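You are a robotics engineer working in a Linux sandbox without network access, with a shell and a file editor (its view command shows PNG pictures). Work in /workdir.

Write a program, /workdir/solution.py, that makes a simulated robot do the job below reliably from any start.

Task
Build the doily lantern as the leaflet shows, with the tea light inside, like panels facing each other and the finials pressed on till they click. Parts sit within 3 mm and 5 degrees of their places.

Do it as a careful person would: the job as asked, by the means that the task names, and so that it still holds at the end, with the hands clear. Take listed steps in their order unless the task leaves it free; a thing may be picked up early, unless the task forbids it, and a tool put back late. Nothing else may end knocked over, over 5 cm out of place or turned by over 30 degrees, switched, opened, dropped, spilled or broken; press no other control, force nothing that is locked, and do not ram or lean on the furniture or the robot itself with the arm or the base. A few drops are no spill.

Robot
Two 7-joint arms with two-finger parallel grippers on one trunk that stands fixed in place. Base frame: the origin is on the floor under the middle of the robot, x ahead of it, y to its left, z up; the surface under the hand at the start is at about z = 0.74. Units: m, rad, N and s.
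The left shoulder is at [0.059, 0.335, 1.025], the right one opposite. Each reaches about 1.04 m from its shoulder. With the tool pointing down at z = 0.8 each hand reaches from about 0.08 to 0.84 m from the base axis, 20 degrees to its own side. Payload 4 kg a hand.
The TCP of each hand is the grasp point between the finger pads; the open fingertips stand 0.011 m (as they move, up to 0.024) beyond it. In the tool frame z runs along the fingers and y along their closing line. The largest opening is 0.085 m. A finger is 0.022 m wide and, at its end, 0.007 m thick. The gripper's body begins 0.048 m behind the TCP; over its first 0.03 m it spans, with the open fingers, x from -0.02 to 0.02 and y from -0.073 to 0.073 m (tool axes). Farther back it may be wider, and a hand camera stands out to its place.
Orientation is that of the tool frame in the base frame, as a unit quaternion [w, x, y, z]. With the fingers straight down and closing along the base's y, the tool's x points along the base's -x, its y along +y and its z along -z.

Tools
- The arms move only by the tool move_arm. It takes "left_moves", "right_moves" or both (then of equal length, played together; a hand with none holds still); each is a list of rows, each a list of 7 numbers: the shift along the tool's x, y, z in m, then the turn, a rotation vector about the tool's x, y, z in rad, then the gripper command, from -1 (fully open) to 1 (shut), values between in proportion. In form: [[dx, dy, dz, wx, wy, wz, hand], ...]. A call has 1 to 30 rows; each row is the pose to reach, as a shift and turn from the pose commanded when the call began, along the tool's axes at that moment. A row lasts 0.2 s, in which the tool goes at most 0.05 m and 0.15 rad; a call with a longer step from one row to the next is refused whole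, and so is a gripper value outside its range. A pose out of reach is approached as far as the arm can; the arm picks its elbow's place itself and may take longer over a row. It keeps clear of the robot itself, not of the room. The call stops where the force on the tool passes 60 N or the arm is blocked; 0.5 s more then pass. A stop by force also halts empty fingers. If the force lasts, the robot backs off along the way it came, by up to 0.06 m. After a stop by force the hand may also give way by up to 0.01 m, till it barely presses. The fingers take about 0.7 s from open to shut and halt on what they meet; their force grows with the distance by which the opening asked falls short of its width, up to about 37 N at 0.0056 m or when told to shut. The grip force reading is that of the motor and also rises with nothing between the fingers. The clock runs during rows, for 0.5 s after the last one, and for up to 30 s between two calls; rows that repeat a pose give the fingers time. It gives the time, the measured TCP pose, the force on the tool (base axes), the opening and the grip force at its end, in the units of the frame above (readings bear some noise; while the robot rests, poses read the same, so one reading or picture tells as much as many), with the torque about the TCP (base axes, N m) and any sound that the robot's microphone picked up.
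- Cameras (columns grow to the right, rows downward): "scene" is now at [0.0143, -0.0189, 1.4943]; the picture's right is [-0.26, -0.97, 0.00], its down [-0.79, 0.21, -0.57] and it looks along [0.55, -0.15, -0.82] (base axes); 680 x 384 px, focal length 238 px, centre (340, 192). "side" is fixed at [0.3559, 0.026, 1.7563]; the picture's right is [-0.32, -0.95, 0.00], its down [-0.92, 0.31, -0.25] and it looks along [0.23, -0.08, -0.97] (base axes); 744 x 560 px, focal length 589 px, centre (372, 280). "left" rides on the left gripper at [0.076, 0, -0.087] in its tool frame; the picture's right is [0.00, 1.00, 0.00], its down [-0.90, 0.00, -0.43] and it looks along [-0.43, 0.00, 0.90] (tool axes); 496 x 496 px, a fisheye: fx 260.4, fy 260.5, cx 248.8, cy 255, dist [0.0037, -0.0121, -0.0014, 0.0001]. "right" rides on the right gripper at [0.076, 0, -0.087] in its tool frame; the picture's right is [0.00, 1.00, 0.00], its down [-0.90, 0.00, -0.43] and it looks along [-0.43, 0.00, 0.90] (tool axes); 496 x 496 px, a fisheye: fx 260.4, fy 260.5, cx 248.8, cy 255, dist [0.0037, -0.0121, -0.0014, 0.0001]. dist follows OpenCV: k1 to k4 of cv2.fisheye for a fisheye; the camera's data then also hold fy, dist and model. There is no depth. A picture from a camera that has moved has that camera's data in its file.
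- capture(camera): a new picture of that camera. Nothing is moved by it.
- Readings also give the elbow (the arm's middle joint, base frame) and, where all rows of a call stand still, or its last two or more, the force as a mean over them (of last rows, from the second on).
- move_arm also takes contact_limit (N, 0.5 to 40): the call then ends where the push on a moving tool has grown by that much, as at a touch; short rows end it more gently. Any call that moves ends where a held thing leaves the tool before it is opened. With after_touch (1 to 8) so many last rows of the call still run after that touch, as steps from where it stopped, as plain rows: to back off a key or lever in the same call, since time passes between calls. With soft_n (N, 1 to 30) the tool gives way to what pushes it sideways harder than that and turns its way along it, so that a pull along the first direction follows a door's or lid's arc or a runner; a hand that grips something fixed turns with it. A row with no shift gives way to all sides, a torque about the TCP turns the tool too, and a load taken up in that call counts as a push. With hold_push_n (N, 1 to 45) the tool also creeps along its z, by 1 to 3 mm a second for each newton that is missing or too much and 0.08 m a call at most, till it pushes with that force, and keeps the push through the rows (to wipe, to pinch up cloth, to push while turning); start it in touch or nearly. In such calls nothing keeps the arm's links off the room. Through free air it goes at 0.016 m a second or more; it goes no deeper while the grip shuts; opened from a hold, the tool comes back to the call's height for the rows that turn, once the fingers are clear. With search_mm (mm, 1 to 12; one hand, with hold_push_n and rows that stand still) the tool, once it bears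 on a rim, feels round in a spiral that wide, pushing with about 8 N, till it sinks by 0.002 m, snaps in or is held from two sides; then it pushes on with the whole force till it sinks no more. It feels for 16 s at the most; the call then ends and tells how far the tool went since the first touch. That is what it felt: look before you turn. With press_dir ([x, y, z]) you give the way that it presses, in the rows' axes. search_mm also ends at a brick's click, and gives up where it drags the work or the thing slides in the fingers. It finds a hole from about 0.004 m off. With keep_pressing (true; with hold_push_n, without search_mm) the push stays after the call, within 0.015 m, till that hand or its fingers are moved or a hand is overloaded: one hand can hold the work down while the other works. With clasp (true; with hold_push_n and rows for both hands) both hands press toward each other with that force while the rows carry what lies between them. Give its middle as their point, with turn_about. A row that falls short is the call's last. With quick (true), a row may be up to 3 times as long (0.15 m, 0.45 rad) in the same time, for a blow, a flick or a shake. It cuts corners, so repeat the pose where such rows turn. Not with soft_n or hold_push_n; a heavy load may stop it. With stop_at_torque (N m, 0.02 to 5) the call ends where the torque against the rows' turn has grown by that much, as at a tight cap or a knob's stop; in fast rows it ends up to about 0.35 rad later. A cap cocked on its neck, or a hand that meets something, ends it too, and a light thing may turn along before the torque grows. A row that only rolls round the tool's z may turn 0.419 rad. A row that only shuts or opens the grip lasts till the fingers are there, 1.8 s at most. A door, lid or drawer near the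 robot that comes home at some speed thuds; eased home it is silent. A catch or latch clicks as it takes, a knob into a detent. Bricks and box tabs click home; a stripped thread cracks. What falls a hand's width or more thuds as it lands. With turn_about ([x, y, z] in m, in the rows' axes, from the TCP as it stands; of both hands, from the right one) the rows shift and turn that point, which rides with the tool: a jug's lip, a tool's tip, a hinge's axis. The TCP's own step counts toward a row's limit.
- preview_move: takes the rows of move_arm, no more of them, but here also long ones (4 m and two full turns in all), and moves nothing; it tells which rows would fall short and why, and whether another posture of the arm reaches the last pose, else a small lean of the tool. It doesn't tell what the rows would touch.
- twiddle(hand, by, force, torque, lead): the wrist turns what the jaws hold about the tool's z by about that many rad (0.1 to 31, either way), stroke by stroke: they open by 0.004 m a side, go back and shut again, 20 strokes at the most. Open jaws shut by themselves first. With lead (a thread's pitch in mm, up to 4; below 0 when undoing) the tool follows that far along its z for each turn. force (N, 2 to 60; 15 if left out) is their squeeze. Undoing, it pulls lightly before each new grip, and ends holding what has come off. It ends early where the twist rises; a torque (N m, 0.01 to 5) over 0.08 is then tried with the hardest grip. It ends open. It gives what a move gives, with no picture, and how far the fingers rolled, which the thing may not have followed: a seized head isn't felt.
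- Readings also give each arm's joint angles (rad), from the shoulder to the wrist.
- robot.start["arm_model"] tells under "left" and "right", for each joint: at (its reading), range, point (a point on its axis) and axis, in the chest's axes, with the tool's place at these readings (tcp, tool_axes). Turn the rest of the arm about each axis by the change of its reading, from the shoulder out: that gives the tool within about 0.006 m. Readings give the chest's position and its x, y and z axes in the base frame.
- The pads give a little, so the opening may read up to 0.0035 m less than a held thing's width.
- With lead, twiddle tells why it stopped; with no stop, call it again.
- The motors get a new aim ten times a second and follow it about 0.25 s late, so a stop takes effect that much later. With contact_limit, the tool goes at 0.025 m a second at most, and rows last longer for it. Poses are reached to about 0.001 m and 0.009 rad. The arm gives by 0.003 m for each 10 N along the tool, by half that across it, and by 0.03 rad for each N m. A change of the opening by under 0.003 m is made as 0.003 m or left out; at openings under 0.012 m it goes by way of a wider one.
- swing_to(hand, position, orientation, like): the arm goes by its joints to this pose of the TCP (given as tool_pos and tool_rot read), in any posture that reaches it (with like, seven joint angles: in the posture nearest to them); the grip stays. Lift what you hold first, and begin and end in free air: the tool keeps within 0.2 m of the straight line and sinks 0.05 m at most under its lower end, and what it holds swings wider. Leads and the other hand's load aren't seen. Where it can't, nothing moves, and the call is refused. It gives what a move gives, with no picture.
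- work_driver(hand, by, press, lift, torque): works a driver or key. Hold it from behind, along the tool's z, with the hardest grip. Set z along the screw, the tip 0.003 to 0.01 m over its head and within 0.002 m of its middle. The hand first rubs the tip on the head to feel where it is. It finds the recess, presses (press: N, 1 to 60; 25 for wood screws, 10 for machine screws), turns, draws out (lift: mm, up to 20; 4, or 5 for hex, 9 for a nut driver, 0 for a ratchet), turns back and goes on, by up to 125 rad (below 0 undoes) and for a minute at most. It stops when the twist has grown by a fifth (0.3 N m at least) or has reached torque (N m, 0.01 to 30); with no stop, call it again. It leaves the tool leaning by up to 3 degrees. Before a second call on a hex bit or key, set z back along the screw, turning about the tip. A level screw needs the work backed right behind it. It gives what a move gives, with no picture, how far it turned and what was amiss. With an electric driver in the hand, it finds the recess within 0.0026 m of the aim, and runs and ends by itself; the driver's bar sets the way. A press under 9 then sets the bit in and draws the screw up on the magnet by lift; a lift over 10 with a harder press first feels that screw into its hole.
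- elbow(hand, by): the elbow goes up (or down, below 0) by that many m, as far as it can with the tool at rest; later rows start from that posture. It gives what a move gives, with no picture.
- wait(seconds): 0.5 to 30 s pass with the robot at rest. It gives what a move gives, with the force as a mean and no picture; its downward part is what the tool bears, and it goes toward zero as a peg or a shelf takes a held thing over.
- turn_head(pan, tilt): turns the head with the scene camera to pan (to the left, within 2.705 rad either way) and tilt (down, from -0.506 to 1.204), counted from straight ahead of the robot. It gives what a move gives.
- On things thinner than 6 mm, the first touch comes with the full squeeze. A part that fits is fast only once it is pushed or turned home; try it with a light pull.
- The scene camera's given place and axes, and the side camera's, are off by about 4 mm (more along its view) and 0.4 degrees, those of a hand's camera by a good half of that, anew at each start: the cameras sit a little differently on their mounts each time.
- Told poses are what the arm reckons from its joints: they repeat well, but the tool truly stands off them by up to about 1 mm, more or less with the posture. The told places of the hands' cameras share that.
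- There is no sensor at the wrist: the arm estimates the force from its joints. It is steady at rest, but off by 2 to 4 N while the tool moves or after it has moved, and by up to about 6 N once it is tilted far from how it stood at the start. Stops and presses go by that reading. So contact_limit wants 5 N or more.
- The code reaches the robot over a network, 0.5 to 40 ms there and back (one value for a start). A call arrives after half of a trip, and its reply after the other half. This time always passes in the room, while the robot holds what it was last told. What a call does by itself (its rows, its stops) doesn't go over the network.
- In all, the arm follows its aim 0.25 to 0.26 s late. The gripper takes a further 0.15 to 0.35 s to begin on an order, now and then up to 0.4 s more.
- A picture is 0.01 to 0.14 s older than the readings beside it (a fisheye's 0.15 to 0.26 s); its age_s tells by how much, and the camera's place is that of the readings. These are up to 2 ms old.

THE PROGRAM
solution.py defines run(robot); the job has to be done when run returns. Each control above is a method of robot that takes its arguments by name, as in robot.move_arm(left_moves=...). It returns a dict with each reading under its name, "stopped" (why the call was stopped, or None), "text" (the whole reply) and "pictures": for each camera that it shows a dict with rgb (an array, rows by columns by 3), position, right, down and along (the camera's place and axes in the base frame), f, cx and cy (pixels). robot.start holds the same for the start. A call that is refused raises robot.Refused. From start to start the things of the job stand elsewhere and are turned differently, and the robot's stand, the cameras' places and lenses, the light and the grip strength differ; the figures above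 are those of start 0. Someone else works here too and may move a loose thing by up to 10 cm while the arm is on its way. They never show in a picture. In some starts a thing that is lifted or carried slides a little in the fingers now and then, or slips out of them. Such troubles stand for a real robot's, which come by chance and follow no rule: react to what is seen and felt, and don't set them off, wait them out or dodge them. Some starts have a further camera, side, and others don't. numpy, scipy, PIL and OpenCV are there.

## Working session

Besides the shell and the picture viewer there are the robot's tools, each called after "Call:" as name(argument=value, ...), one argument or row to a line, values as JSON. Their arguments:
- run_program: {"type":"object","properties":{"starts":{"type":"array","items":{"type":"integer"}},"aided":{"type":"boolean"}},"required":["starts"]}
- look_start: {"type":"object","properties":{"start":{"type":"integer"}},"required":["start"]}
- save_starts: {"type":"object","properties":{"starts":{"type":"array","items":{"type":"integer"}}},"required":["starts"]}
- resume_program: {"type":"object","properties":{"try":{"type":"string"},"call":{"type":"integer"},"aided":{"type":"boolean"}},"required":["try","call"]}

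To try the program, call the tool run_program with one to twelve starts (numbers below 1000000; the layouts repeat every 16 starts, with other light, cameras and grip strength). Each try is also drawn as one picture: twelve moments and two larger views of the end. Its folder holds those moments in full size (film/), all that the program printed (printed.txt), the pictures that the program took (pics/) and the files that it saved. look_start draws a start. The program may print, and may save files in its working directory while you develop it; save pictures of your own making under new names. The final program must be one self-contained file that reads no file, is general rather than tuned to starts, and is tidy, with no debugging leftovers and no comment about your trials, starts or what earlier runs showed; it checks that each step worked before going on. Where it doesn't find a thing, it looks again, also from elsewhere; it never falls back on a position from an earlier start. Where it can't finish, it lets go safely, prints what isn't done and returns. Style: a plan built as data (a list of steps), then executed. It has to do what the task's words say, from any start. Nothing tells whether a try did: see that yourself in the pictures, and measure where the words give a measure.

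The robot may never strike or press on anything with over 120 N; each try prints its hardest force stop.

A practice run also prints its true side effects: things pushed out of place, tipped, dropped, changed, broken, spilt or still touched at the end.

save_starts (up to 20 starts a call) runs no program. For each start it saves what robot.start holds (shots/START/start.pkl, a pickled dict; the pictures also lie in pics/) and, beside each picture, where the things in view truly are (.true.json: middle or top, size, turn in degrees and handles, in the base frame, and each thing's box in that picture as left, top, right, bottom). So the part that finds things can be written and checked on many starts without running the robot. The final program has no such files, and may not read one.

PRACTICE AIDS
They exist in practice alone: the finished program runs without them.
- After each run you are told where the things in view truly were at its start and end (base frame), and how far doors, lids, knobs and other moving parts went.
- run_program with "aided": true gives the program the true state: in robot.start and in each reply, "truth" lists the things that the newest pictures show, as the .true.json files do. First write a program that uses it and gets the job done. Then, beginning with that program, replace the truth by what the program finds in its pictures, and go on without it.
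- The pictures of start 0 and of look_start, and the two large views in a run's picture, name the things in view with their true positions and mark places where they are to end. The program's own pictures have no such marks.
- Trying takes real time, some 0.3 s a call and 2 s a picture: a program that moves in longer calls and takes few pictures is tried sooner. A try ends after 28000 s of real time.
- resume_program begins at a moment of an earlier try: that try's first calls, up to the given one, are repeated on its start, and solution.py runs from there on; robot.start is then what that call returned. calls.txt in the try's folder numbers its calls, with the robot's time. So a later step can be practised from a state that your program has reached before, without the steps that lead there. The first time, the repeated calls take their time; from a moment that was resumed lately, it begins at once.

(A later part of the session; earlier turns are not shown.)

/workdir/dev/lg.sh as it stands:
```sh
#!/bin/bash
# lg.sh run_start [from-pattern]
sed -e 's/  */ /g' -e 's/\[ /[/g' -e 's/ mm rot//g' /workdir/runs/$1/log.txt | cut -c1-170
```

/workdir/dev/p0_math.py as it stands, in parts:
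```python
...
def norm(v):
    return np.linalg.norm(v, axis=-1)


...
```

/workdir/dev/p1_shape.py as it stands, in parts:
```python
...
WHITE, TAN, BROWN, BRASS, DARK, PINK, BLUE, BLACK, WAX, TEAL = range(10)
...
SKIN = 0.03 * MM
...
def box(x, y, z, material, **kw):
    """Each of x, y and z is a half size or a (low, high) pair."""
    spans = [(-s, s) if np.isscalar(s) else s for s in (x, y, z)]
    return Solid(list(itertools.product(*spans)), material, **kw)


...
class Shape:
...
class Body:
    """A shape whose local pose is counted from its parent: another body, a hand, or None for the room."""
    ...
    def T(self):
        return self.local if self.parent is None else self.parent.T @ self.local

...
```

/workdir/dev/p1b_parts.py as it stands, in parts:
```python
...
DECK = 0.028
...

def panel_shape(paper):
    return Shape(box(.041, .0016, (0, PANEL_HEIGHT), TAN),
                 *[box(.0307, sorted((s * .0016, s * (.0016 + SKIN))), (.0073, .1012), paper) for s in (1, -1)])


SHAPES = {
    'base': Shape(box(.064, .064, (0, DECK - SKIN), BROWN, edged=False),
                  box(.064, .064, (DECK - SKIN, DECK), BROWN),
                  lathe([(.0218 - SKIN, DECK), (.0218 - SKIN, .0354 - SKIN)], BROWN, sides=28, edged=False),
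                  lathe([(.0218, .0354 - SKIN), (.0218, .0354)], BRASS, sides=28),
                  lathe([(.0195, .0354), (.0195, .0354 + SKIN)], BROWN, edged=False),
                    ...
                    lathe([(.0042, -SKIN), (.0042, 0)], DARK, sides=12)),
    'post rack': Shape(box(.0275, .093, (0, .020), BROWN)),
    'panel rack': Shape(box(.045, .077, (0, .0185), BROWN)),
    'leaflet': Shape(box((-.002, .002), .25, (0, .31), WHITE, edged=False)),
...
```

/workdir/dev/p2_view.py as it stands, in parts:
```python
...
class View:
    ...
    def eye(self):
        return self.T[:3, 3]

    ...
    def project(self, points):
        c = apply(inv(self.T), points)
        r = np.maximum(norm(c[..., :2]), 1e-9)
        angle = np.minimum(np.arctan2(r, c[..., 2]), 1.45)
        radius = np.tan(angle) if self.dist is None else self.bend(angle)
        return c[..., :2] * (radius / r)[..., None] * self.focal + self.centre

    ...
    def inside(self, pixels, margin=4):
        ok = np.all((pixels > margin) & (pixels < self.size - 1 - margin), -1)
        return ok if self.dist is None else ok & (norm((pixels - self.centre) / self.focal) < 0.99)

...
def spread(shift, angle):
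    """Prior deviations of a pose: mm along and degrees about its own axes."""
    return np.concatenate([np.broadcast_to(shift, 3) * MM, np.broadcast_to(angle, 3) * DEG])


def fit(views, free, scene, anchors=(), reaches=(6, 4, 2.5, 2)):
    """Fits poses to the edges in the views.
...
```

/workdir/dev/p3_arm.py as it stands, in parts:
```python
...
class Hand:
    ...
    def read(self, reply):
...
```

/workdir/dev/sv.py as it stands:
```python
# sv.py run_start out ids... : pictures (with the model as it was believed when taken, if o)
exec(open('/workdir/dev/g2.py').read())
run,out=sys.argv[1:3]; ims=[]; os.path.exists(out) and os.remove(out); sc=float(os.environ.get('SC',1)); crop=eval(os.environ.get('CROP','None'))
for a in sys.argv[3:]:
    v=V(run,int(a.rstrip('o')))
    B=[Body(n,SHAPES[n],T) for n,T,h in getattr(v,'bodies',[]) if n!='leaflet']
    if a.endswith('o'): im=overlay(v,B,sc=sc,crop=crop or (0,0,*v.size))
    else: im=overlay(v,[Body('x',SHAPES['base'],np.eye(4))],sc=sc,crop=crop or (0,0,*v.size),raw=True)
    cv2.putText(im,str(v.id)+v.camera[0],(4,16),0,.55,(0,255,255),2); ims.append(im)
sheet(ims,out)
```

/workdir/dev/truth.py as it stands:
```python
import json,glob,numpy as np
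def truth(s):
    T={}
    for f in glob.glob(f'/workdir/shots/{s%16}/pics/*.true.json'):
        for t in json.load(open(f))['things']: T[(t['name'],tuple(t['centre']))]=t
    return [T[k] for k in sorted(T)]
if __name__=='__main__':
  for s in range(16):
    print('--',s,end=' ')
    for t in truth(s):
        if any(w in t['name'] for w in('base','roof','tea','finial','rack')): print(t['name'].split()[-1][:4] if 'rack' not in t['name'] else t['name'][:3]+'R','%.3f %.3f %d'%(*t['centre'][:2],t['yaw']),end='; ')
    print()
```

```bash
cd /workdir; for s in 6 7 9 11; do echo "--- $s"; dev/lg.sh 013_start$s | grep -n -m1 -B7 -A22 TROUBLE | cut -c1-150; done; grep -c TROUBLE runs/013_*/log.txt
```

```text
--- 6
121-[434 44s] lowered post 21 [-0.1 0.12 11.95] [-0.24 -0.59 -0.11] [0.4 -0.4 0.7]
122-[442 44s] settle 7 [0.8 1.7 -0.2]
123-[443 44s] peck post 22 [1.75 1.51 14.45] [-0.17 -0.01 0.03] [1.7 0.4 -0.3]
124-[446 44s] lowered post 22 [2.22 1.97 11.75] [-0.13 -0.37 -0.08] [0.7 0.5 -0.6]
125-[454 44s] settle 7 [0.5 0.9 -0.3]
126-[455 44s] peck post 23 [-1.42 1.55 14.34] [-0.27 -0.12 -0. ] [0.3 0.5 0.2]
127-[458 44s] lowered post 23 [-1.38 1.74 11.54] [-0.27 -0.37 -0. ] [1.6 0.1 0.7]
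128:[460 44s] TROUBLE the post would not go in
129-[471 46s] measure post 0.76 [-0.52 0.06 -0.28] [0.01 0.11 -0.14] | 0.87 [0.37 -0.52 -0.12] [-0.01 0.03 0.07]
130-[475 47s] measure post 0.76 [0.05 -0.01 1.18] [0.01 0.01 -0.06] | 0.86 [-0.22 -0.3 -0.22] [-0.01 0.03 -0.04]
131-[478 47s] settle 3 [-0.1 -0.3 -0.2]
132-[479 47s] peck post 0 [0.14 -0.33 12.9 ] [0.07 0. -0.17] [0.1 -0.1 5.8]
133-[482 47s] measure post 0.76 [0.04 0.03 0.39] [0.03 0.12 -0.05] | 0.88 [0.03 0.05 0.44] [-0.02 0.03 -0.18]
134-[483 47s] settle 1 [-0. 0. 0.]
135-[484 47s] peck post 1 [0.03 -0.47 12.95] [0.07 0.05 -0.06] [-0.4 0.5 5.3]
136-[486 47s] settle 1 [0.3 -0.1 -0.1]
137-[487 47s] peck post 2 [-0.27 0.01 12.75] [0.09 -0.13 0.01] [0.4 0.5 4.7]
138-[490 47s] measure post 0.77 [0.16 -0.06 0.96] [-0.04 0.02 -0.04] | 0.88 [0.09 0.33 0.28] [-0.02 0.03 -0.08]
139-[493 47s] settle 3 [-0. -0.3 0.2]
140-[494 47s] peck post 3 [0.35 -1.07 13.52] [0.08 0.2 0.09] [0.5 -0.6 1.5]
141-[502 47s] settle 7 [-0.5 -0.3 -0.7]
142-[503 47s] peck post 4 [0.04 0.95 13.53] [-0.45 0.23 0.08] [0. 0.2 1.7]
143-[505 47s] settle 1 [0.1 -0.2 0. ]
144-[506 47s] peck post 5 [-0.61 -0.45 13.42] [-0.07 0.16 0.04] [-1. -0.9 5.9]
145-[509 47s] measure post 0.77 [-0. 0.05 1.76] [0.05 -0.1 -0.19] | 0.87 [0.32 0.42 0.07] [-0.01 0.03 -0.45]
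146-[516 47s] settle 7 [-0.2 -0.3 -0.3]
147-[517 47s] peck post 6 [0.91 -0.35 15.22] [-0.3 0.2 -0.23] [0.2 -0.4 1.6]
148-[523 47s] settle 5 [-0.2 -0. 1. ]
149-[524 47s] peck post 7 [0.21 1.09 15.12] [-0.16 -0.19 -0.12] [0.1 0.1 1.2]
150-[529 47s] settle 4 [-0.1 0.3 -0.1]
--- 7
80-[282 44s] peck pink panel 0 [0.14 0.11 104.54] [0.37 -0.33 0.26] [-1.1 0.4 2.6]
81-[283 44s] lowered pink panel 0 [-0.37 -0.51 0.04] [0.37 -0.17 0.26] [-2. 2.2 4.1]
82-[287 44s] placed pink panel 0.91 [0.11 -0.14 -0.09] [0.02 0.05 0.19]
83-[287 44s] == slide in a blue panel
84-[287 44s] choose blue panel ('right', 3) 0.67
85-[293 45s] confirm blue panel 0.93 0.92 [-0.1 0.13 -0.01] [0.06 -0.14 -0.42]
86-[299 45s] rack standing 0.95 hanging 0.48 risen 6.4 [-0.14 0.4 -0.03] [0.02 0.02 -0.09]
87:[301 45s] TROUBLE the blue panel slipped out of the fingers
88-[312 46s] match 0.89 0.53 [461.83 78.1 741.89] [65.55 -74.75 -74.81]
89-[312 47s] match 0.16 0.16 [383.39 1.91 741.6 ] [34.74 106.58 106.59]
90-[312 47s] refound blue panel [461.83 78.1 741.89] [65.55 -74.75 -74.81] 0.50
91-[312 47s] choose blue panel ('right', 3) 0.73
92-[317 47s] confirm blue panel 0.99 0.99 [0.2 -0.13 0.05] [-0.24 -0.21 -0.19]
93-[323 47s] rack standing 0.98 hanging 0.98 risen 0.1 [-0.6 0.27 -0.21] [-0.01 0.02 -0.4 ]
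94-[331 48s] measure blue panel 0.98 [0.55 0.04 -0. ] [-0.12 0.09 0.03] | 0.79 [-1.28 0.38 -0.3 ] [0.01 0.03 -0.1 ]
95-[335 49s] measure blue panel 0.97 [0.08 0.07 -0.4 ] [-0.03 -0.05 0.19] | 0.79 [0.13 0.24 -0.23] [0.01 0.04 -0.01]
96-[336 49s] settle 1 [0.2 0. -0.3]
97-[337 49s] peck blue panel 0 [0.22 0.23 104.3 ] [0.1 -0.18 -0.11] [-1.7 -0.6 0.4]
98-[338 49s] lowered blue panel 0 [0.39 -0.29 0.5 ] [-0.01 -0.07 0.02] [-2.4 -1.6 6. ]
99-[342 49s] placed blue panel 0.97 [-0.34 0.2 -0.02] [-0.21 0.26 0.2 ]
100-[342 49s] == slide in a blue panel
101-[342 49s] choose blue panel None 3
102-[342 50s] choose blue panel None inf
103-[342 50s] choose blue panel None inf
104-[342 50s] choose blue panel None inf
105-[342 50s] choose blue panel None inf
106-[342 50s] choose blue panel None 4
107-[342 51s] choose blue panel None inf
108-[342 51s] choose blue panel None inf
109-[342 51s] choose blue panel None inf
--- 9
29-[94 21s] placed post 0.92 [0. 0.17 0.37] [-0.1 -0.04 -0.44]
30-[94 21s] == stand a post in its socket
31-[94 21s] choose post ('left', 30) 0.64
32-[99 22s] confirm post 0.93 0.59 [2.14 0.64 0.1 ] [0. -0.12 0.17]
33-[105 22s] rack standing 0.54 hanging 0.73 risen 6.8 [0.15 1.23 -0. ] [0. 0.01 -0.13]
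34-[108 22s] rack standing 0.59 hanging 0.73 risen 6.9 [0.16 1.9 0.02] [-0.01 -0. -0.12]
35-[111 22s] rack standing 0.56 hanging 0.77 risen 7.3 [0.42 2.08 0.01] [-0.01 -0. -0.11]
36:[114 22s] TROUBLE the post rack came along with a post
37-[124 23s] match 0.86 0.71 [747.72 149.9 739.9 ] [0.03 -0.09 146.33]
38-[124 23s] match 0.29 0.14 [808.65 216.05 740. ] [-0.03 0. -49.04]
39-[124 23s] match 0.06 0.15 [789.21 106.64 739.98] [0.01 0. -149.24]
40-[124 23s] refound post rack [747.72 149.9 739.9 ] [0.03 -0.09 146.33] 0.67
41-[124 24s] choose post ('left', 30) 0.66
42-[128 24s] confirm post 0.96 0.70 [-0.12 0.21 0.16] [0. -0.04 0.38]
43-[134 24s] rack standing 0.59 hanging 0.86 risen 5.9 [-0.2 0.26 0.03] [-0.01 0.01 -0.01]
44-[142 27s] TROUBLE the left arm found no free way
45-[145 29s] no watcher
46-[146 29s] measure post 0.96 [-0.04 0.38 1.63] [0.39 -0.01 -0.03] | 0.59 [0.12 0.12 0.04] [0. 0. 0.01]
47-[149 29s] measure post 0.96 [0.02 0.2 -0.15] [0.21 -0.02 -0.01] | 0.73 [0.19 0.12 0.38] [0. 0. -0.01]
48-[150 29s] settle 1 [-0.1 0. 0.5]
49-[151 29s] peck post 0 [-0.18 0.88 9.53] [0.18 -0.03 -0.03] [0.5 -0.2 2.1]
50-[152 29s] lowered post 0 [0.06 0.67 0.73] [0.18 -0.03 -0.03] [-0.7 -0.2 6.4]
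51-[155 29s] placed post 0.99 [0.09 -0.08 0.5 ] [0.17 -0.06 -0.35]
52-[155 29s] choose post ('right', 30) 0.67
53-[161 30s] confirm post 0.95 0.76 [-1.23 -2.56 -0.07] [-0.04 -0.07 -0.14]
54-[167 30s] rack standing 0.59 hanging 0.90 risen 6.3 [0.16 -1.53 0.02] [-0. 0.01 0.25]
55-[170 30s] rack standing 0.59 hanging 0.90 risen 5.8 [0.19 -1.09 0. ] [-0. 0. 0.09]
56-[178 34s] TROUBLE the right arm found no free way
57-[185 35s] measure post 0.88 [-0.3 1.81 0.87] [-0.06 0.1 0.02] | 0.86 [-0.39 -2.02 0.25] [-0.01 0.01 0.03]
58-[189 35s] measure post 0.82 [-0.03 0.52 0.19] [0.3 -0. 0.07] | 0.89 [-0.37 -0.03 0.73] [-0. 0.02 -0.03]
--- 11
32-[105 22s] placed post 0.93 [-0.05 0.17 0.2 ] [-0.15 0.04 -0.02]
33-[105 22s] == stand a post in its socket
34-[105 22s] choose post ('left', 28) 0.33
35-[110 22s] confirm post 0.94 0.73 [-0.45 0.44 0.02] [0.03 -0.05 0.29]
36-[116 23s] rack standing 0.69 hanging 0.88 risen 6.3 [-0.23 -1.75 0.02] [-0. -0.02 -0.25]
37-[119 23s] rack standing 0.66 hanging 0.83 risen 6.5 [-0.49 1.33 0.01] [0. -0. -0.31]
38-[122 23s] rack standing 0.69 hanging 0.85 risen 7.0 [-0.25 -1.2 0.02] [-0. -0.03 -0.35]
39:[125 23s] TROUBLE the post rack came along with a post
40-[135 24s] match 0.84 0.73 [702.82 163.59 739.98] [0. 0.13 159.44]
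41-[135 24s] match 0.41 0.22 [735.4 246.67 740.02] [-0.01 -0.02 -20.17]
42-[135 24s] match 0.16 0.17 [681.62 106.71 740.01] [-0.01 0.01 157.83]
43-[135 24s] refound post rack [702.82 163.59 739.98] [0. 0.13 159.44] 0.69
44-[135 24s] choose post ('left', 28) 0.32
45-[139 25s] confirm post 0.96 0.72 [-0.01 -0.16 0.05] [-0.01 -0.02 0.43]
46-[145 25s] rack standing 0.60 hanging 0.86 risen 7.1 [0.54 0.05 0.03] [-0. -0.02 -0.29]
47-[148 25s] rack standing 0.63 hanging 0.83 risen 6.1 [0.41 -0.12 0.03] [-0. -0.02 -0.25]
48-[151 25s] rack standing 0.69 hanging 0.85 risen 6.6 [0.55 -2.37 0.02] [-0. -0.01 -0.15]
49-[154 25s] TROUBLE the post rack came along with a post
50-[164 26s] match 0.84 0.70 [702.11 162.95 739.96] [0.11 0.02 159.83]
51-[164 26s] match 0.41 0.28 [736.12 254.13 739.94] [0.03 0.05 -20.47]
52-[164 26s] match 0.12 0.15 [681.57 110.97 739.99] [-0.02 0.01 156.25]
53-[164 26s] refound post rack [702.11 162.95 739.96] [0.11 0.02 159.83] 0.65
54-[164 27s] choose post ('left', 28) 0.33
55-[168 27s] confirm post 0.96 0.72 [0.25 1.2 0.09] [-0.02 -0.05 -0.08]
56-[174 27s] rack standing 0.67 hanging 0.87 risen 6.9 [0.3 -2.35 0.01] [0. 0. 0.01]
57-[177 27s] rack standing 0.56 hanging 0.84 risen 6.7 [0.07 0.25 0.01] [-0. 0.01 0.04]
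58-[180 27s] rack standing 0.67 hanging 0.87 risen 6.9 [-0.29 -1.24 0.03] [-0. 0. 0.01]
59-[183 27s] TROUBLE the post rack came along with a post
60-[193 28s] match 0.84 0.65 [703.12 163.14 740.05] [-0.06 -0. 159.48]
61-[193 28s] match 0.42 0.34 [736.45 253.27 740. ] [0.03 0.04 -20.14]
runs/013_start10/log.txt:1
runs/013_start11/log.txt:11
runs/013_start12/log.txt:3
runs/013_start13/log.txt:0
runs/013_start6/log.txt:13
runs/013_start7/log.txt:9
runs/013_start8/log.txt:0
runs/013_start9/log.txt:8
```

```bash
cd /workdir; dev/lg.sh 013_start6 | sed -n 48,72p | cut -c1-150; dev/lg.sh 013_start6 | grep -A3 TROUBLE | cut -c1-150 | sed -n 5,40p;  for s in 9 10 11 12; do echo "--- $s"; dev/lg.sh 013_start$s | grep TROUBLE; done; grep -h -i "heard\|left the\|slip" runs/013_start[67]/trace.txt | cut -c1-330 | head
```

```text
[184 41s] measure post 0.80 [-0.09 -0.02 -0.16] [-0.01 0.23 0.13] | 0.87 [0.02 -0.17 0.11] [-0.02 0.04 0.06]
[185 41s] settle 1 [0. -0. 0.4]
[186 41s] peck post 0 [-0.27 -0.19 14.74] [-0.01 0.24 -0.03] [0.6 0.3 0.7]
[189 41s] lowered post 0 [1.11 0.27 11.03] [0.01 -0.34 -0.14] [0.7 0.3 0. ]
[192 41s] measure post 0.82 [-0.03 0.04 -0.46] [-0. 0.1 0.06] | 0.87 [-0.17 -0.14 0.31] [-0.01 0.04 -0.12]
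[193 41s] settle 1 [-0.1 -0.1 1.1]
[194 41s] peck post 1 [-0.2 -0.21 14.42] [-0. 0.19 0.14] [0.4 0. 0.3]
[197 41s] lowered post 1 [-0.26 0.49 10.22] [-0. 0.08 0.14] [0.5 -1. 0.5]
[199 41s] settle 1 [0.1 -0.1 -0.1]
[200 41s] peck post 2 [-0.6 -0.01 14.72] [-0. 0.19 0.14] [0.3 -0.1 -0.6]
[203 41s] lowered post 2 [0.2 0.15 10.12] [0.03 0.19 0.03] [0.4 0.1 0.4]
[206 42s] measure post 0.79 [0.11 -0.16 0.14] [-0.08 -0.17 0.1 ] | 0.87 [-0.34 -0. -0.01] [-0.02 0.04 -0.07]
[208 42s] settle 2 [0.3 -0.2 -0.6]
[209 42s] peck post 3 [0.49 -1.12 13.93] [0.07 -0.02 0.23] [-0.5 1.1 0.1]
[212 42s] lowered post 3 [0.5 -1.2 9.93] [0.13 -0.02 0.01] [-0.6 0.7 0.8]
[220 42s] settle 7 [0.2 0.4 0.1]
[221 42s] peck post 4 [0.73 0.84 14.23] [-0.26 -0.49 0.15] [0.3 -1.7 0.5]
[224 42s] lowered post 4 [0.48 1.07 9.73] [-0.2 -0.24 -0.07] [-0.5 -0.4 0.8]
[232 42s] settle 7 [0. -0.4 -0.5]
[233 42s] peck post 5 [-0.87 -0.79 14.13] [-0.23 -0.13 0.04] [0.9 0.2 0. ]
[236 42s] lowered post 5 [-0.76 -0.64 9.53] [-0.34 -0.13 0.01] [1.3 -0.3 1.5]
[239 42s] measure post 0.81 [-0.36 0.19 0.55] [0.08 0.35 0.03] | 0.85 [-1.01 -0.3 -0.19] [-0.02 0.02 0.03]
[246 42s] settle 7 [-0.1 -0.1 -0.7]
[247 42s] peck post 6 [0.45 -0.46 14.54] [-0.16 -0.16 0.15] [1.1 -0.1 0. ]
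[250 42s] lowered post 6 [1.36 -0.19 10.04] [-0.13 -0.16 0.04] [-0.3 -0.3 1.2]
--
[652 48s] TROUBLE the post would not go in
[660 50s] measure post 0.80 [-1.03 -0.1 -0.89] [-0.06 0.74 0.01] | 0.86 [1.32 1.94 -0.14] [0.01 0.02 0.05]
[664 50s] measure post 0.77 [0.04 -0.04 -0.21] [-0.03 -0.06 -0.01] | 0.86 [-0.11 0.01 -0.04] [0. 0.02 -0.01]
[671 50s] settle 7 [0.5 0.4 2.2]
--
[874 51s] TROUBLE the post would not go in
[882 53s] measure post 0.88 [-0.26 -0.1 0.23] [-0.03 0.37 -0.06] | 0.55 [0.21 1.31 0.44] [-0. 0.01 0.02]
[882 53s] TROUBLE the post rack is not where it was
[895 54s] match 0.92 0.84 [715.1 84.05 740.4 ] [-0.02 -0. 151.49]
[895 54s] match 0.36 0.10 [785.37 89.79 740. ] [0. 0. -141.95]
[895 54s] match 0.32 0.12 [740.62 213.4 740. ] [-0.01 0.01 5.78]
--
[935 59s] TROUBLE the post slipped out of the fingers
[944 61s] match 0.99 0.44 [419.86 -250.54 748.99] [97.15 45.88 -97.15]
[944 61s] match 0.65 0.36 [350.85 -322.36 748.99] [-36.08 84.66 36.08]
[944 61s] match 0.57 0.35 [182.29 -604.66 748.99] [-74.74 65.59 74.74]
--
[1012 75s] TROUBLE no post can be brought to its place
[1014 75s] choose post None 3
[1014 76s] choose post None inf
[1014 76s] choose post None inf
--
[1014 78s] TROUBLE no post can be brought to its place
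[1016 78s] choose post None 3
[1016 79s] choose post None inf
[1016 79s] choose post None inf
--
[1016 81s] TROUBLE no post can be brought to its place
[1017 81s] choose post None 3
[1017 81s] choose post None inf
[1017 81s] choose post None inf
--
[1017 83s] TROUBLE no post can be brought to its place
[1017 83s] choose post None 3
[1017 84s] choose post None inf
--- 9
[114 22s] TROUBLE the post rack came along with a post
[142 27s] TROUBLE the left arm found no free way
[178 34s] TROUBLE the right arm found no free way
[223 37s] TROUBLE the post rack came along with a post
[252 40s] TROUBLE the post rack came along with a post
[281 42s] TROUBLE the post rack came along with a post
[309 48s] TROUBLE the right arm found no free way
[359 54s] TROUBLE the left arm found no free way
--- 10
[407 56s] TROUBLE the roof is not where it was
--- 11
[125 23s] TROUBLE the post rack came along with a post
[154 25s] TROUBLE the post rack came along with a post
[183 27s] TROUBLE the post rack came along with a post
[600 87s] TROUBLE the right arm found no free way
[622 93s] TROUBLE the right arm found no free way
[644 99s] TROUBLE the right arm found no free way
[666 105s] TROUBLE the right arm found no free way
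[688 111s] TROUBLE the right arm found no free way
[710 117s] TROUBLE the right arm found no free way
[732 123s] TROUBLE the right arm found no free way
[754 129s] TROUBLE the right arm found no free way
--- 12
[126 23s] TROUBLE the post rack came along with a post
[155 26s] TROUBLE the post rack came along with a post
[184 28s] TROUBLE the post rack came along with a post
#935 t=1199 R swing   -> p=[344.6, -371.8, 1084.8] F=[0.4, -0.8, -0.1] w=11.7 g=0.1 heard: thud, thud | stopped (right hand): the held thing left the tool; the commanded pose is now the measured onearmgap min [540, 617, 544, 612] end [540, 617, 544, 612]
LOG TROUBLE the post slipped out of the fingers
#301 t=588 R swing   -> p=[563.6, 69.5, 966.0] F=[0.1, -3.8, 3.6] w=0.0 g=25.0 heard: thud | stopped (right hand): the held thing left the tool; the commanded pose is now the measured onearmgap min [251, 332, 249, 271] end [510, 517, 514, 515]
LOG TROUBLE the blue panel slipped out of the fingers
```

```bash
cd /workdir; dev/lg.sh 013_start6 | sed -n 40,48p | cut -c1-150; grep -n "look" runs/013_start6/trace.txt | sed -n 38,50p | tr '\n' ' '; cd dev; SC=1 python sv.py 013_start6 /tmp/a.png 168o 179o 180o 183o 184o 943
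```

```text
[146 31s] peck post 0 [-0.09 -0.11 14.1 ] [0.13 -0.07 0.13] [1.7 -1.3 0. ]
[147 31s] lowered post 0 [-0.18 0.21 0.5 ] [0.13 -0.07 0.13] [1.3 -1.6 4. ]
[151 31s] placed post 0.96 [0.02 -0.17 -0.14] [-0. -0.03 0.22]
[151 31s] == stand a post in its socket
[151 31s] choose post ('right', 12) 0.98
[163 37s] confirm post 0.96 0.56 [0.94 0.05 0.11] [0. -0.01 -0.01]
[169 37s] rack standing 0.61 hanging 0.78 risen 3.9 [-0.33 0.84 0. ] [-0. 0. 0.08]
[180 41s] measure post 0.81 [-0.01 0.17 -0.68] [0.29 -1.03 0.02] | 0.89 [-0.27 -0.52 0.42] [-0.01 0.02 -0.05]
[184 41s] measure post 0.80 [-0.09 -0.02 -0.16] [-0.01 0.23 0.13] | 0.87 [0.02 -0.17 0.11] [-0.02 0.04 0.06]
239:#180 look left 243:#183 look right 244:#184 look left 255:#191 look right 256:#192 look left 276:#205 look right 277:#206 look left 319:#238 look right 320:#239 look left 366:#275 look right 367:#276 look left 412:#311 look right 413:#312 look left 
```

View /tmp/a.png

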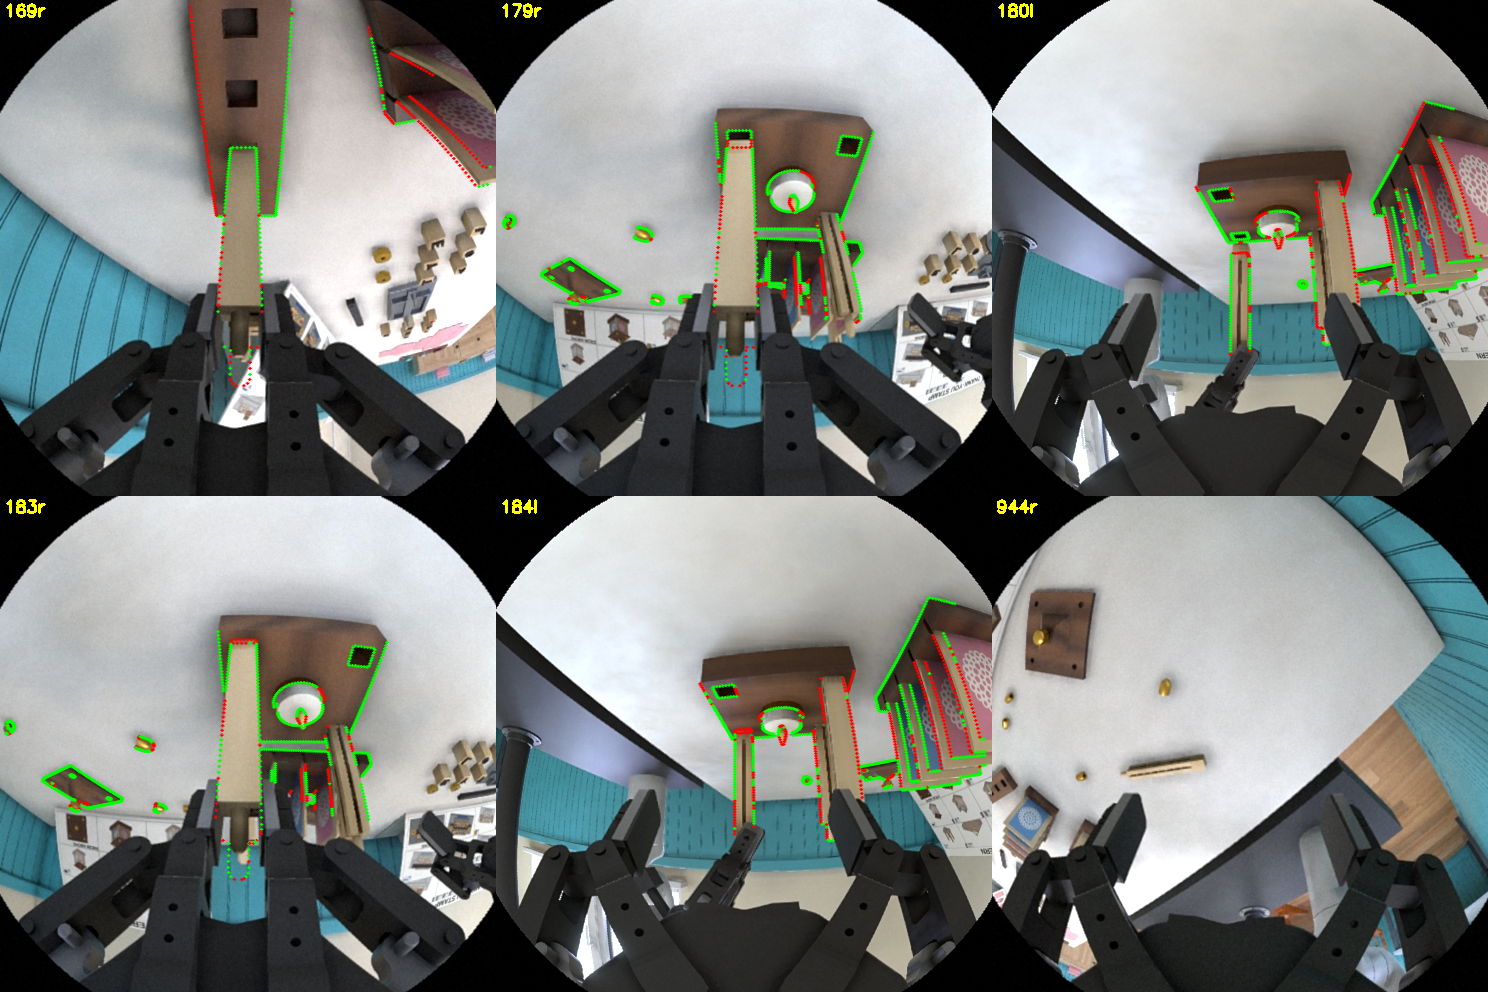

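```bash
cd /workdir/dev; cat > /tmp/a.py <<'EOF'
exec(open('/workdir/dev/g2.py').read())
def rack(x,y,h): return Shape(box(x,y,(0,h-SKIN),BROWN,edged=False),box(x,y,(h-SKIN,h),BROWN))
for run in ['013_start11','013_start9','013_start12']:
  vs=lvs(run,lo=20,hi=230)
  for name,(x,y,h) in (('post rack',(.0275,.093,.020)),('panel rack',(.045,.077,.0185))):
    use=[v for v in vs if any(n==name and norm(v.eye-T[:3,3])<.33 and v.inside(v.project(T[:3,3]),60) for n,T,hd in v.bodies)][:7]
    # posts removed over time: use the first view's rack pose, per-view occluders
    T0=[T for n,T,hd in use[0].bodies if n==name][0]
    def score(x,y,h):
        R=Body(name,rack(x,y,h),T0.copy()); tot=np.zeros(2)
        for v in use:
            v.local=np.eye(4); R.local=[T for n,T,hd in v.bodies if n==name][0].copy()
            sc=[Body(n,SHAPES[n],T) for n,T,hd in v.bodies if n!=name]
            tot+=fit([v],{R:spread((2,2,.1),(.05,.05,1))},sc,reaches=(5,3,2))[R]
        return tot[0]/tot[1]
    p=np.array([x,y,h]); best=score(*p); print(run,name,len(use),'start %.3f'%best,end=' ')
    for st in (.002,.001,.0005):
        go=True
        while go:
            go=False
            for d in [s*e for e in list(np.eye(3))+[np.array([.15,.5,-1])] for s in (st,-st)]:
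                sc=score(*(p+d))
                if sc>best+.002: best,p,go=sc,p+d,True
    print('->',p*1000,'%.3f'%best,flush=True)
EOF
OMP_NUM_THREADS=1 python /tmp/a.py; SC=2 CROP="(100,0,400,260)" python sv.py 013_start11 /tmp/a.png 110 110o 116 116o
```

```text
013_start11 post rack 7 start 0.710 -> [28.1 93.  21. ] 0.947
013_start11 panel rack 7 start 0.989 -> [45.3 78.  16.5] 0.995
013_start9 post rack 7 start 0.647 -> [28.1 92.5 22. ] 0.954
013_start9 panel rack 6 start 0.947 -> [45.  78.  17.5] 0.967
013_start12 post rack 7 start 0.720 -> [27.8 94.  22. ] 0.916
013_start12 panel rack 7 start 0.969 -> [44.7 76.  20.5] 0.979
```

View /tmp/a.png

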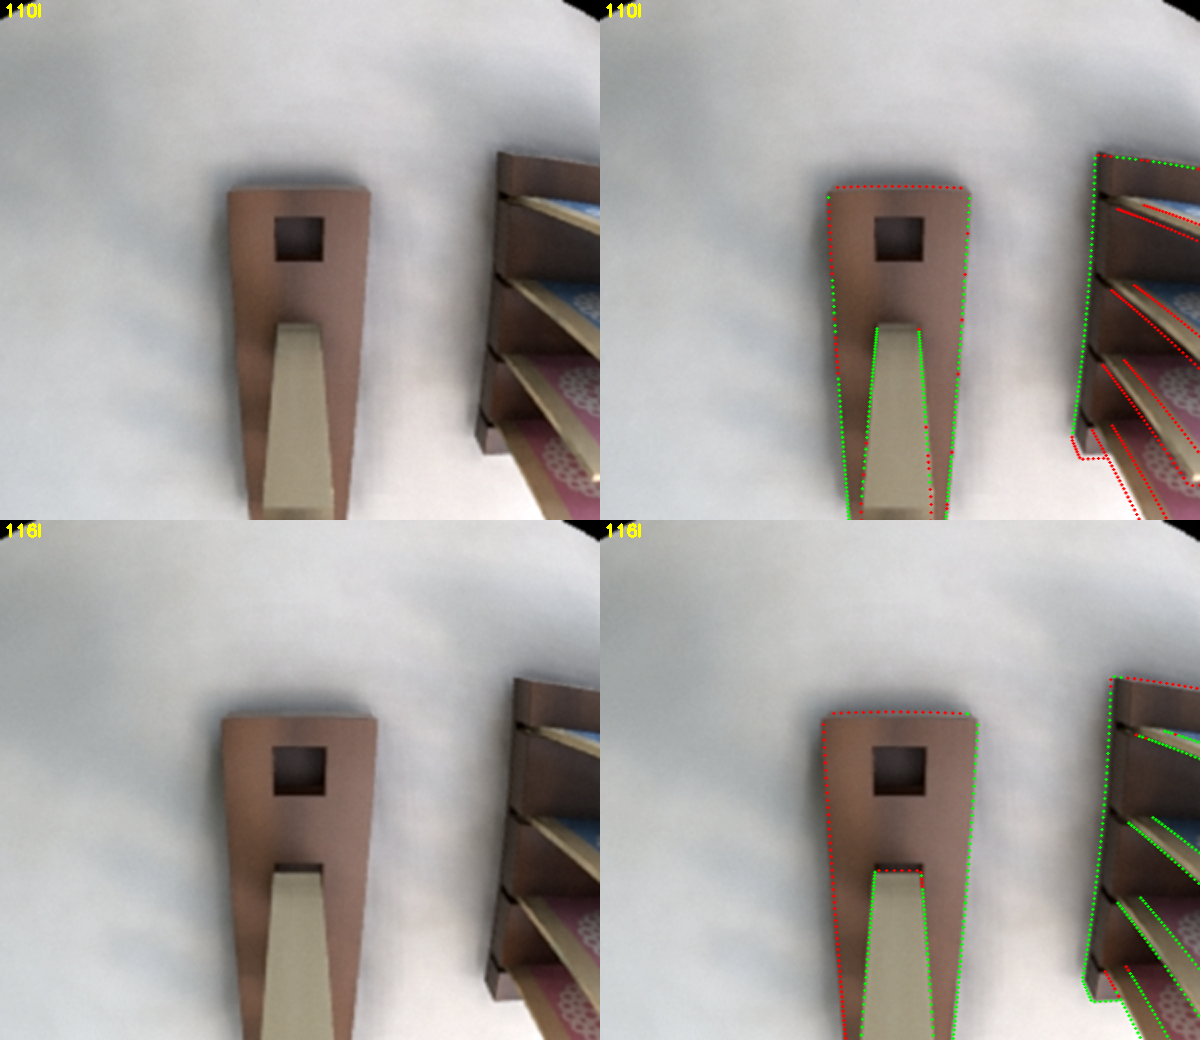

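```bash
cd /workdir; sed -i "s/'post rack': Shape(box(.0275, .093, (0, .020), BROWN)),/'post rack': Shape(*block(.028, .093, .0215)),/; s/'panel rack': Shape(box(.045, .077, (0, .0185), BROWN)),/'panel rack': Shape(*block(.045, .0775, .018)),/" dev/p1b_parts.py; python - <<'EOF'
def sub(f,a,b,n=1):
    s=open(f).read(); assert a in s,(f,a); open(f,'w').write(s.replace(a,b,n))
sub('dev/p1b_parts.py','''def panel_shape(''','''def block(x, y, height):
    """A dark block whose outline counts only round its top, since its foot merges with its shadow."""
    return box(x, y, (0, height - SKIN), BROWN, edged=False), box(x, y, (height - SKIN, height), BROWN)


def panel_shape(''')
sub('dev/p1b_parts.py','''Shape(box(.064, .064, (0, DECK - SKIN), BROWN, edged=False),
                  box(.064, .064, (DECK - SKIN, DECK), BROWN),
''','''Shape(*block(.064, .064, DECK),
''')
EOF
dev/lg.sh 013_start10 | grep -B3 -A8 TROUBLE | cut -c1-140; dev/lg.sh 013_start11 | grep -m1 -B5 -A4 "no free"| cut -c1-140; grep -h REFUSED runs/013_start{9,11}/trace.txt | cut -c1-330 | sort | uniq -c | sort -rn | head -8; grep -c REFUSED runs/013*/trace.txt
echo; for r in runs/01[23]_*; do dev/lg.sh ${r#runs/} | grep -A1 "rack st\|confirm" | grep -q xx; dev/lg.sh ${r#runs/} | grep "measure" | sed 's/part //' | awk -v r=$r '{for(i=1;i<=NF;i++) if($i ~ /^[01]\.[0-9][0-9]$/){s=$i; k=i; break}; x=$(k+1); gsub(/[][]/,"",x); y=$(k+2); z=$(k+3); gsub(/[][]/,"",z); if ((s<0.75 && $0!~/finial/) || s<0.5 || x*x+y*y+z*z>9) print r, $0}' | cut -c1-130 | head -4; done
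```

```text
[403 55s] == lay the roof on the pins
[403 55s] choose roof ('right', 4) 0.53
[407 56s] confirm roof 0.02 0.02 [-1.04 -1.07 0.01] [-0. 0. -0.2]
[407 56s] TROUBLE the roof is not where it was
[414 56s] match 0.95 0.81 [726.04 -284.76 740.28] [-0.02 0.01 33.41]
[414 56s] refound roof [726.04 -284.76 740.28] [-0.02 0.01 33.41] 0.79
[414 57s] choose roof ('right', 3) 0.3
[417 57s] confirm roof 0.90 0.90 [1.32 -0.39 0.47] [0.04 0.02 -0.32]
[430 58s] measure roof 0.84 [-0.17 0.17 1.68] [0.09 -0.03 -0.01] | 0.82 [-1.36 -0.29 0.03] [-0.05 -0. 0.1 ]
[434 59s] measure roof 0.80 [-0. -0.02 0.02] [-0.03 -0.03 0.01] | 0.80 [-0.37 -0.37 0.09] [-0.03 -0.01 -0.08]
[437 59s] settle 3 [-0. 0.3 0.4]
[438 59s] peck roof 0 [0.14 -0.48 14.12] [-0.15 0.48 -0.03] [0.3 -2.3 -2.9]
[579 82s] touch [0.68 0.57 -1.55] [0.07 0.03 -0.06] [0.8 0. 2.4]
[580 82s] press 22 [2.53 0.78 0.15] [-0.26 0.37 -0.06] [0.1 -1.5 21.4] 1
[582 82s] == press on a finial
[582 83s] choose finial ('right', 2) 1.12
[587 83s] confirm finial 0.94 0.94 [0.02 0.6 -0.75] [-4.16 0. -0. ]
[600 87s] TROUBLE the right arm found no free way
[606 88s] confirm finial 0.94 0.94 [0.01 0.86 0.18] [-0.24 0. -0. ]
[606 89s] choose finial ('right', 2) 1.22
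[609 89s] confirm finial 0.98 0.98 [0.03 0.23 0.64] [-0.21 0. 0. ]
[622 93s] TROUBLE the right arm found no free way
     24 REFUSED swing_to it found no way there; nothing moved armgap min [266, 352, 359, 359] end [266, 352, 359, 359] [0.376 0.011 1.002]
     14 REFUSED swing_to it found no way there; nothing moved armgap min [260, 351, 359, 364] end [260, 351, 364, 364] [0.376 0.008 0.97 ]
     12 REFUSED swing_to it found no way there; nothing moved armgap min [260, 351, 361, 364] end [260, 351, 364, 364] [0.376 0.008 0.97 ]
      8 REFUSED swing_to it found no way there; nothing moved armgap min [386, 492, 386, 466] end [386, 492, 386, 466] [ 0.517 -0.118  0.956]
      8 REFUSED swing_to it found no way there; nothing moved armgap min [275, 357, 359, 358] end [275, 357, 359, 358] [0.377 0.011 1.042]
      7 REFUSED swing_to it found no way there; nothing moved armgap min [260, 351, 357, 364] end [260, 351, 364, 364] [0.376 0.008 0.97 ]
      6 REFUSED swing_to it found no way there; nothing moved armgap min [394, 393, 363, 334] end [394, 393, 363, 334] [ 0.517 -0.128  0.968]
      4 REFUSED swing_to it found no way there; nothing moved armgap min [394, 392, 363, 333] end [394, 392, 363, 333] [ 0.517 -0.128  0.968]
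runs/013_start10/trace.txt:1
runs/013_start11/trace.txt:100
runs/013_start12/trace.txt:0
runs/013_start13/trace.txt:1
runs/013_start6/trace.txt:21
runs/013_start7/trace.txt:7
runs/013_start8/trace.txt:10
runs/013_start9/trace.txt:49

runs/012_start5 [289 38s] measure blue panel 0.46 [-0.97 -0.02 1.13] [0.04 -0.47 0.05] | base 0.54 [0.14 -0.22 0.31] [-0. -0.03 0.
runs/012_start5 [293 39s] measure blue panel 0.58 [1.58 0.03 -1.41] [0.05 0.15 0.01] | base 0.45 [-0.57 -0.39 0.38] [-0.02 -0.02 0
runs/012_start5 [304 39s] measure blue panel 0.98 [4.45 -0.05 1.6 ] [-0.02 -2.84 -0.08] | base 0.69 [2.13 -0.46 0.57] [0.02 0.03 1
runs/013_start10 [511 68s] measure finial 0.47 [0.05 -0.02 -0.01] [0.02 0.27 0. ] | 0.75 [-0.15 -0.18 -0.11] [0. -0.01 -0.01]
runs/013_start10 [550 73s] measure finial 0.45 [-0.32 -0.02 -0.35] [0.01 0.2 -0. ] | 0.72 [0.04 -0.23 0. ] [-0.04 0.03 -0.02]
runs/013_start12 [89 21s] measure post 0.87 [-2.71 -0.51 -1.42] [-0.17 0.06 -0.32] | 0.91 [0.96 0.24 -0.16] [-0. 0.02 -0.03]
runs/013_start6 [61 20s] measure tea light 0.74 [0.15 0.34 -0.68] [0.1 -0.01 0.01] | 0.96 [0.08 -0.33 0.31] [0.01 -0. -0. ]
runs/013_start6 [347 43s] measure post 0.83 [-3.04 -0.16 0.57] [-0.08 1.66 0.12] | 0.86 [-1.54 0.09 -0.12] [-0. 0.02 0.1 ]
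runs/013_start6 [819 51s] measure post 0.88 [-3.36 -0.26 -1.62] [-0.13 2.29 0.07] | 0.58 [0.85 -0.38 0.7 ] [0. 0.02 -0.14]
runs/013_start8 [429 51s] measure finial 0.47 [-0.37 -0.22 -0.42] [0.11 -0.12 -0.01] | 0.90 [0.16 -0.28 -0.21] [0.05 0.04 0.06]
runs/013_start8 [470 56s] measure finial 0.48 [-1. 0.07 -0.21] [-0.03 0.62 0. ] | 0.84 [-1.79 -0.67 1.35] [-0.06 0.02 -0.12]
```

```bash
cd /workdir; grep -n -m1 "LOG TROUBLE the right arm" runs/013_start11/trace.txt; n=$(grep -n -m1 "LOG TROUBLE the right arm" runs/013_start11/trace.txt | cut -d: -f1); sed -n "$((n-22)),${n}p" runs/013_start11/trace.txt | sed 's/swing_to it found no way there; nothing moved//' | cut -c1-170; echo; n=$(grep -n -m1 "LOG TROUBLE the left arm" runs/013_start9/trace.txt | cut -d: -f1); sed -n "$((n-22)),${n}p" runs/013_start9/trace.txt | sed 's/swing_to it found no way there; nothing moved//'| cut -c1-170; head -5 runs/013_start11/calls.txt | cut -c1-400
```

```text
810:LOG TROUBLE the right arm found no free way
#589 t=1038 R move_ n7 d=[-10.3, 0.0, 28.2] {'contact_limit': 8} -> p=[378.1, -254.2, 767.1] F=[0.6, 1.1, 2.0] w=32.0 g=0.1 
#590 t=1039 R move_ n1 d=[0.0, 0.0, 0.0]  -> p=[378.2, -254.5, 767.4] F=[0.4, 0.2, 1.1] w=15.8 g=23.4 
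#591 t=1040 R move_ n2 d=[0.0, 0.0, 0.0]  -> p=[378.2, -254.5, 767.4] F=[0.3, 0.3, 1.1] w=15.8 g=22.8 
#592 t=1042 R move_ n5 d=[6.8, -0.0, -18.8]  -> p=[378.2, -254.5, 787.3] F=[0.1, -0.6, -0.6] w=15.8 g=23.1 
#593 t=1043 R move_ n2 d=[5.1, -0.0, -14.1]  -> p=[378.0, -254.4, 802.4] F=[0.4, -1.0, -0.5] w=15.8 g=22.1 
#594 t=1045 R swing   -> p=[420.2, -236.2, 892.2] F=[0.0, 0.5, -0.2] w=15.8 g=22.7 armgap min [549, 622, 535, 592] end [551, 622, 547, 592]
REFUSED  armgap min [275, 357, 359, 358] end [275, 357, 359, 358] [0.377 0.011 1.042]
#595 t=1046 R swing   -> p=[435.2, -229.8, 952.5] F=[-0.8, -0.4, 0.0] w=15.8 g=22.8 armgap min [552, 612, 548, 589] end [562, 612, 562, 589]
REFUSED  armgap min [266, 352, 359, 359] end [266, 352, 359, 359] [0.376 0.011 1.002]
REFUSED  armgap min [266, 352, 359, 359] end [266, 352, 359, 359] [0.376 0.011 1.002]
#596 t=1048 R swing   -> p=[441.2, -227.4, 1014.5] F=[-0.7, -0.6, -0.4] w=15.8 g=23.3 armgap min [563, 604, 562, 589] end [569, 604, 581, 593]
REFUSED  armgap min [266, 352, 359, 359] end [266, 352, 359, 359] [0.376 0.011 1.002]
#597 t=1051 R swing   -> p=[339.7, -378.5, 1100.0] F=[1.7, -1.2, -0.8] w=15.8 g=22.5 armgap min [569, 604, 581, 593] end [660, 758, 758, 758]
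REFUSED  armgap min [260, 351, 357, 364] end [260, 351, 364, 364] [0.376 0.008 0.97 ]
#598 t=1053 R swing   -> p=[333.0, -378.9, 1122.9] F=[0.5, 0.5, 0.1] w=15.8 g=22.8 armgap min [659, 757, 757, 757] end [659, 757, 757, 757]
REFUSED  armgap min [260, 351, 359, 364] end [260, 351, 364, 364] [0.376 0.008 0.97 ]
REFUSED  armgap min [260, 351, 359, 364] end [260, 351, 364, 364] [0.376 0.008 0.97 ]
#599 t=1055 R swing   -> p=[324.3, -377.2, 1144.9] F=[2.0, -0.1, -0.4] w=15.8 g=23.1 armgap min [657, 752, 756, 756] end [657, 752, 756, 756]
REFUSED  armgap min [260, 351, 361, 364] end [260, 351, 364, 364] [0.376 0.008 0.97 ]
REFUSED  armgap min [260, 351, 361, 364] end [260, 351, 364, 364] [0.376 0.008 0.97 ]
#600 t=1056 R swing   -> p=[314.2, -375.7, 1166.4] F=[1.8, 0.4, -1.4] w=15.8 g=23.4 armgap min [656, 742, 756, 754] end [656, 742, 756, 754]
REFUSED  armgap min [260, 351, 362, 364] end [260, 351, 364, 364] [0.376 0.008 0.97 ]
LOG TROUBLE the right arm found no free way

LOG   rack standing 0.59 hanging 0.86 risen 5.9 [-0.2   0.26  0.03] mm rot [-0.01  0.01 -0.01]
#135 t=305 L move_ n2 d=[-9.6, -0.0, -17.5]  -> p=[735.5, 131.3, 910.2] F=[1.1, 0.3, 1.3] w=17.9 g=18.3 
REFUSED  armgap min [442, 469, 437, 437] end [442, 469, 437, 437] [ 0.605 -0.037  0.93 ]
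#136 t=307 L swing   -> p=[741.9, 128.8, 967.1] F=[-0.3, 0.6, -0.1] w=17.9 g=18.4 armgap min [494, 600, 494, 581] end [494, 600, 494, 581]
REFUSED  armgap min [442, 469, 437, 437] end [442, 469, 437, 437] [ 0.605 -0.037  0.93 ]
REFUSED  armgap min [441, 461, 437, 437] end [441, 461, 437, 437] [ 0.609 -0.038  0.956]
#137 t=308 L swing   -> p=[744.5, 129.7, 1023.1] F=[0.3, 0.9, 1.3] w=17.9 g=18.1 armgap min [491, 588, 494, 580] end [491, 588, 494, 580]
REFUSED  armgap min [414, 414, 368, 355] end [414, 414, 368, 355] [ 0.512 -0.123  0.918]
REFUSED  armgap min [414, 414, 368, 355] end [414, 414, 368, 355] [ 0.512 -0.123  0.918]
REFUSED  armgap min [441, 453, 436, 436] end [441, 453, 436, 436] [ 0.611 -0.039  0.982]
#138 t=310 L swing   -> p=[742.5, 131.5, 1079.5] F=[-0.2, 0.7, 1.2] w=17.9 g=18.7 armgap min [488, 580, 495, 578] end [488, 580, 499, 578]
REFUSED  armgap min [414, 414, 368, 355] end [414, 414, 368, 355] [ 0.512 -0.123  0.918]
#139 t=313 L swing   -> p=[340.0, 378.2, 1099.7] F=[1.1, 0.8, -0.1] w=17.9 g=18.3 armgap min [489, 580, 500, 579] end [660, 758, 758, 758]
REFUSED  armgap min [394, 393, 363, 334] end [394, 393, 363, 334] [ 0.517 -0.128  0.968]
#140 t=314 L swing   -> p=[332.9, 377.1, 1121.5] F=[1.8, 0.8, -0.2] w=17.9 g=18.0 armgap min [656, 755, 755, 755] end [656, 755, 755, 755]
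REFUSED  armgap min [394, 393, 363, 334] end [394, 393, 363, 334] [ 0.517 -0.128  0.968]
REFUSED  armgap min [394, 393, 363, 334] end [394, 393, 363, 334] [ 0.517 -0.128  0.968]
#141 t=316 L swing   -> p=[324.5, 375.5, 1143.4] F=[0.3, 1.2, 0.2] w=17.9 g=17.9 armgap min [652, 748, 753, 752] end [652, 748, 753, 752]
REFUSED  armgap min [394, 393, 363, 334] end [394, 393, 363, 334] [ 0.517 -0.128  0.968]
REFUSED  armgap min [394, 393, 363, 334] end [394, 393, 363, 334] [ 0.517 -0.128  0.968]
#142 t=317 L swing   -> p=[313.9, 373.4, 1164.6] F=[-0.2, 0.7, 0.8] w=17.9 g=18.9 armgap min [651, 739, 752, 751] end [651, 739, 752, 751]
REFUSED  armgap min [394, 393, 363, 334] end [394, 393, 363, 334] [ 0.517 -0.128  0.968]
LOG TROUBLE the left arm found no free way
1 3.4 s swing_to
2 7.8 s swing_to
3 7.8 s capture
4 11.0 s swing_to
5 11.0 s capture
```

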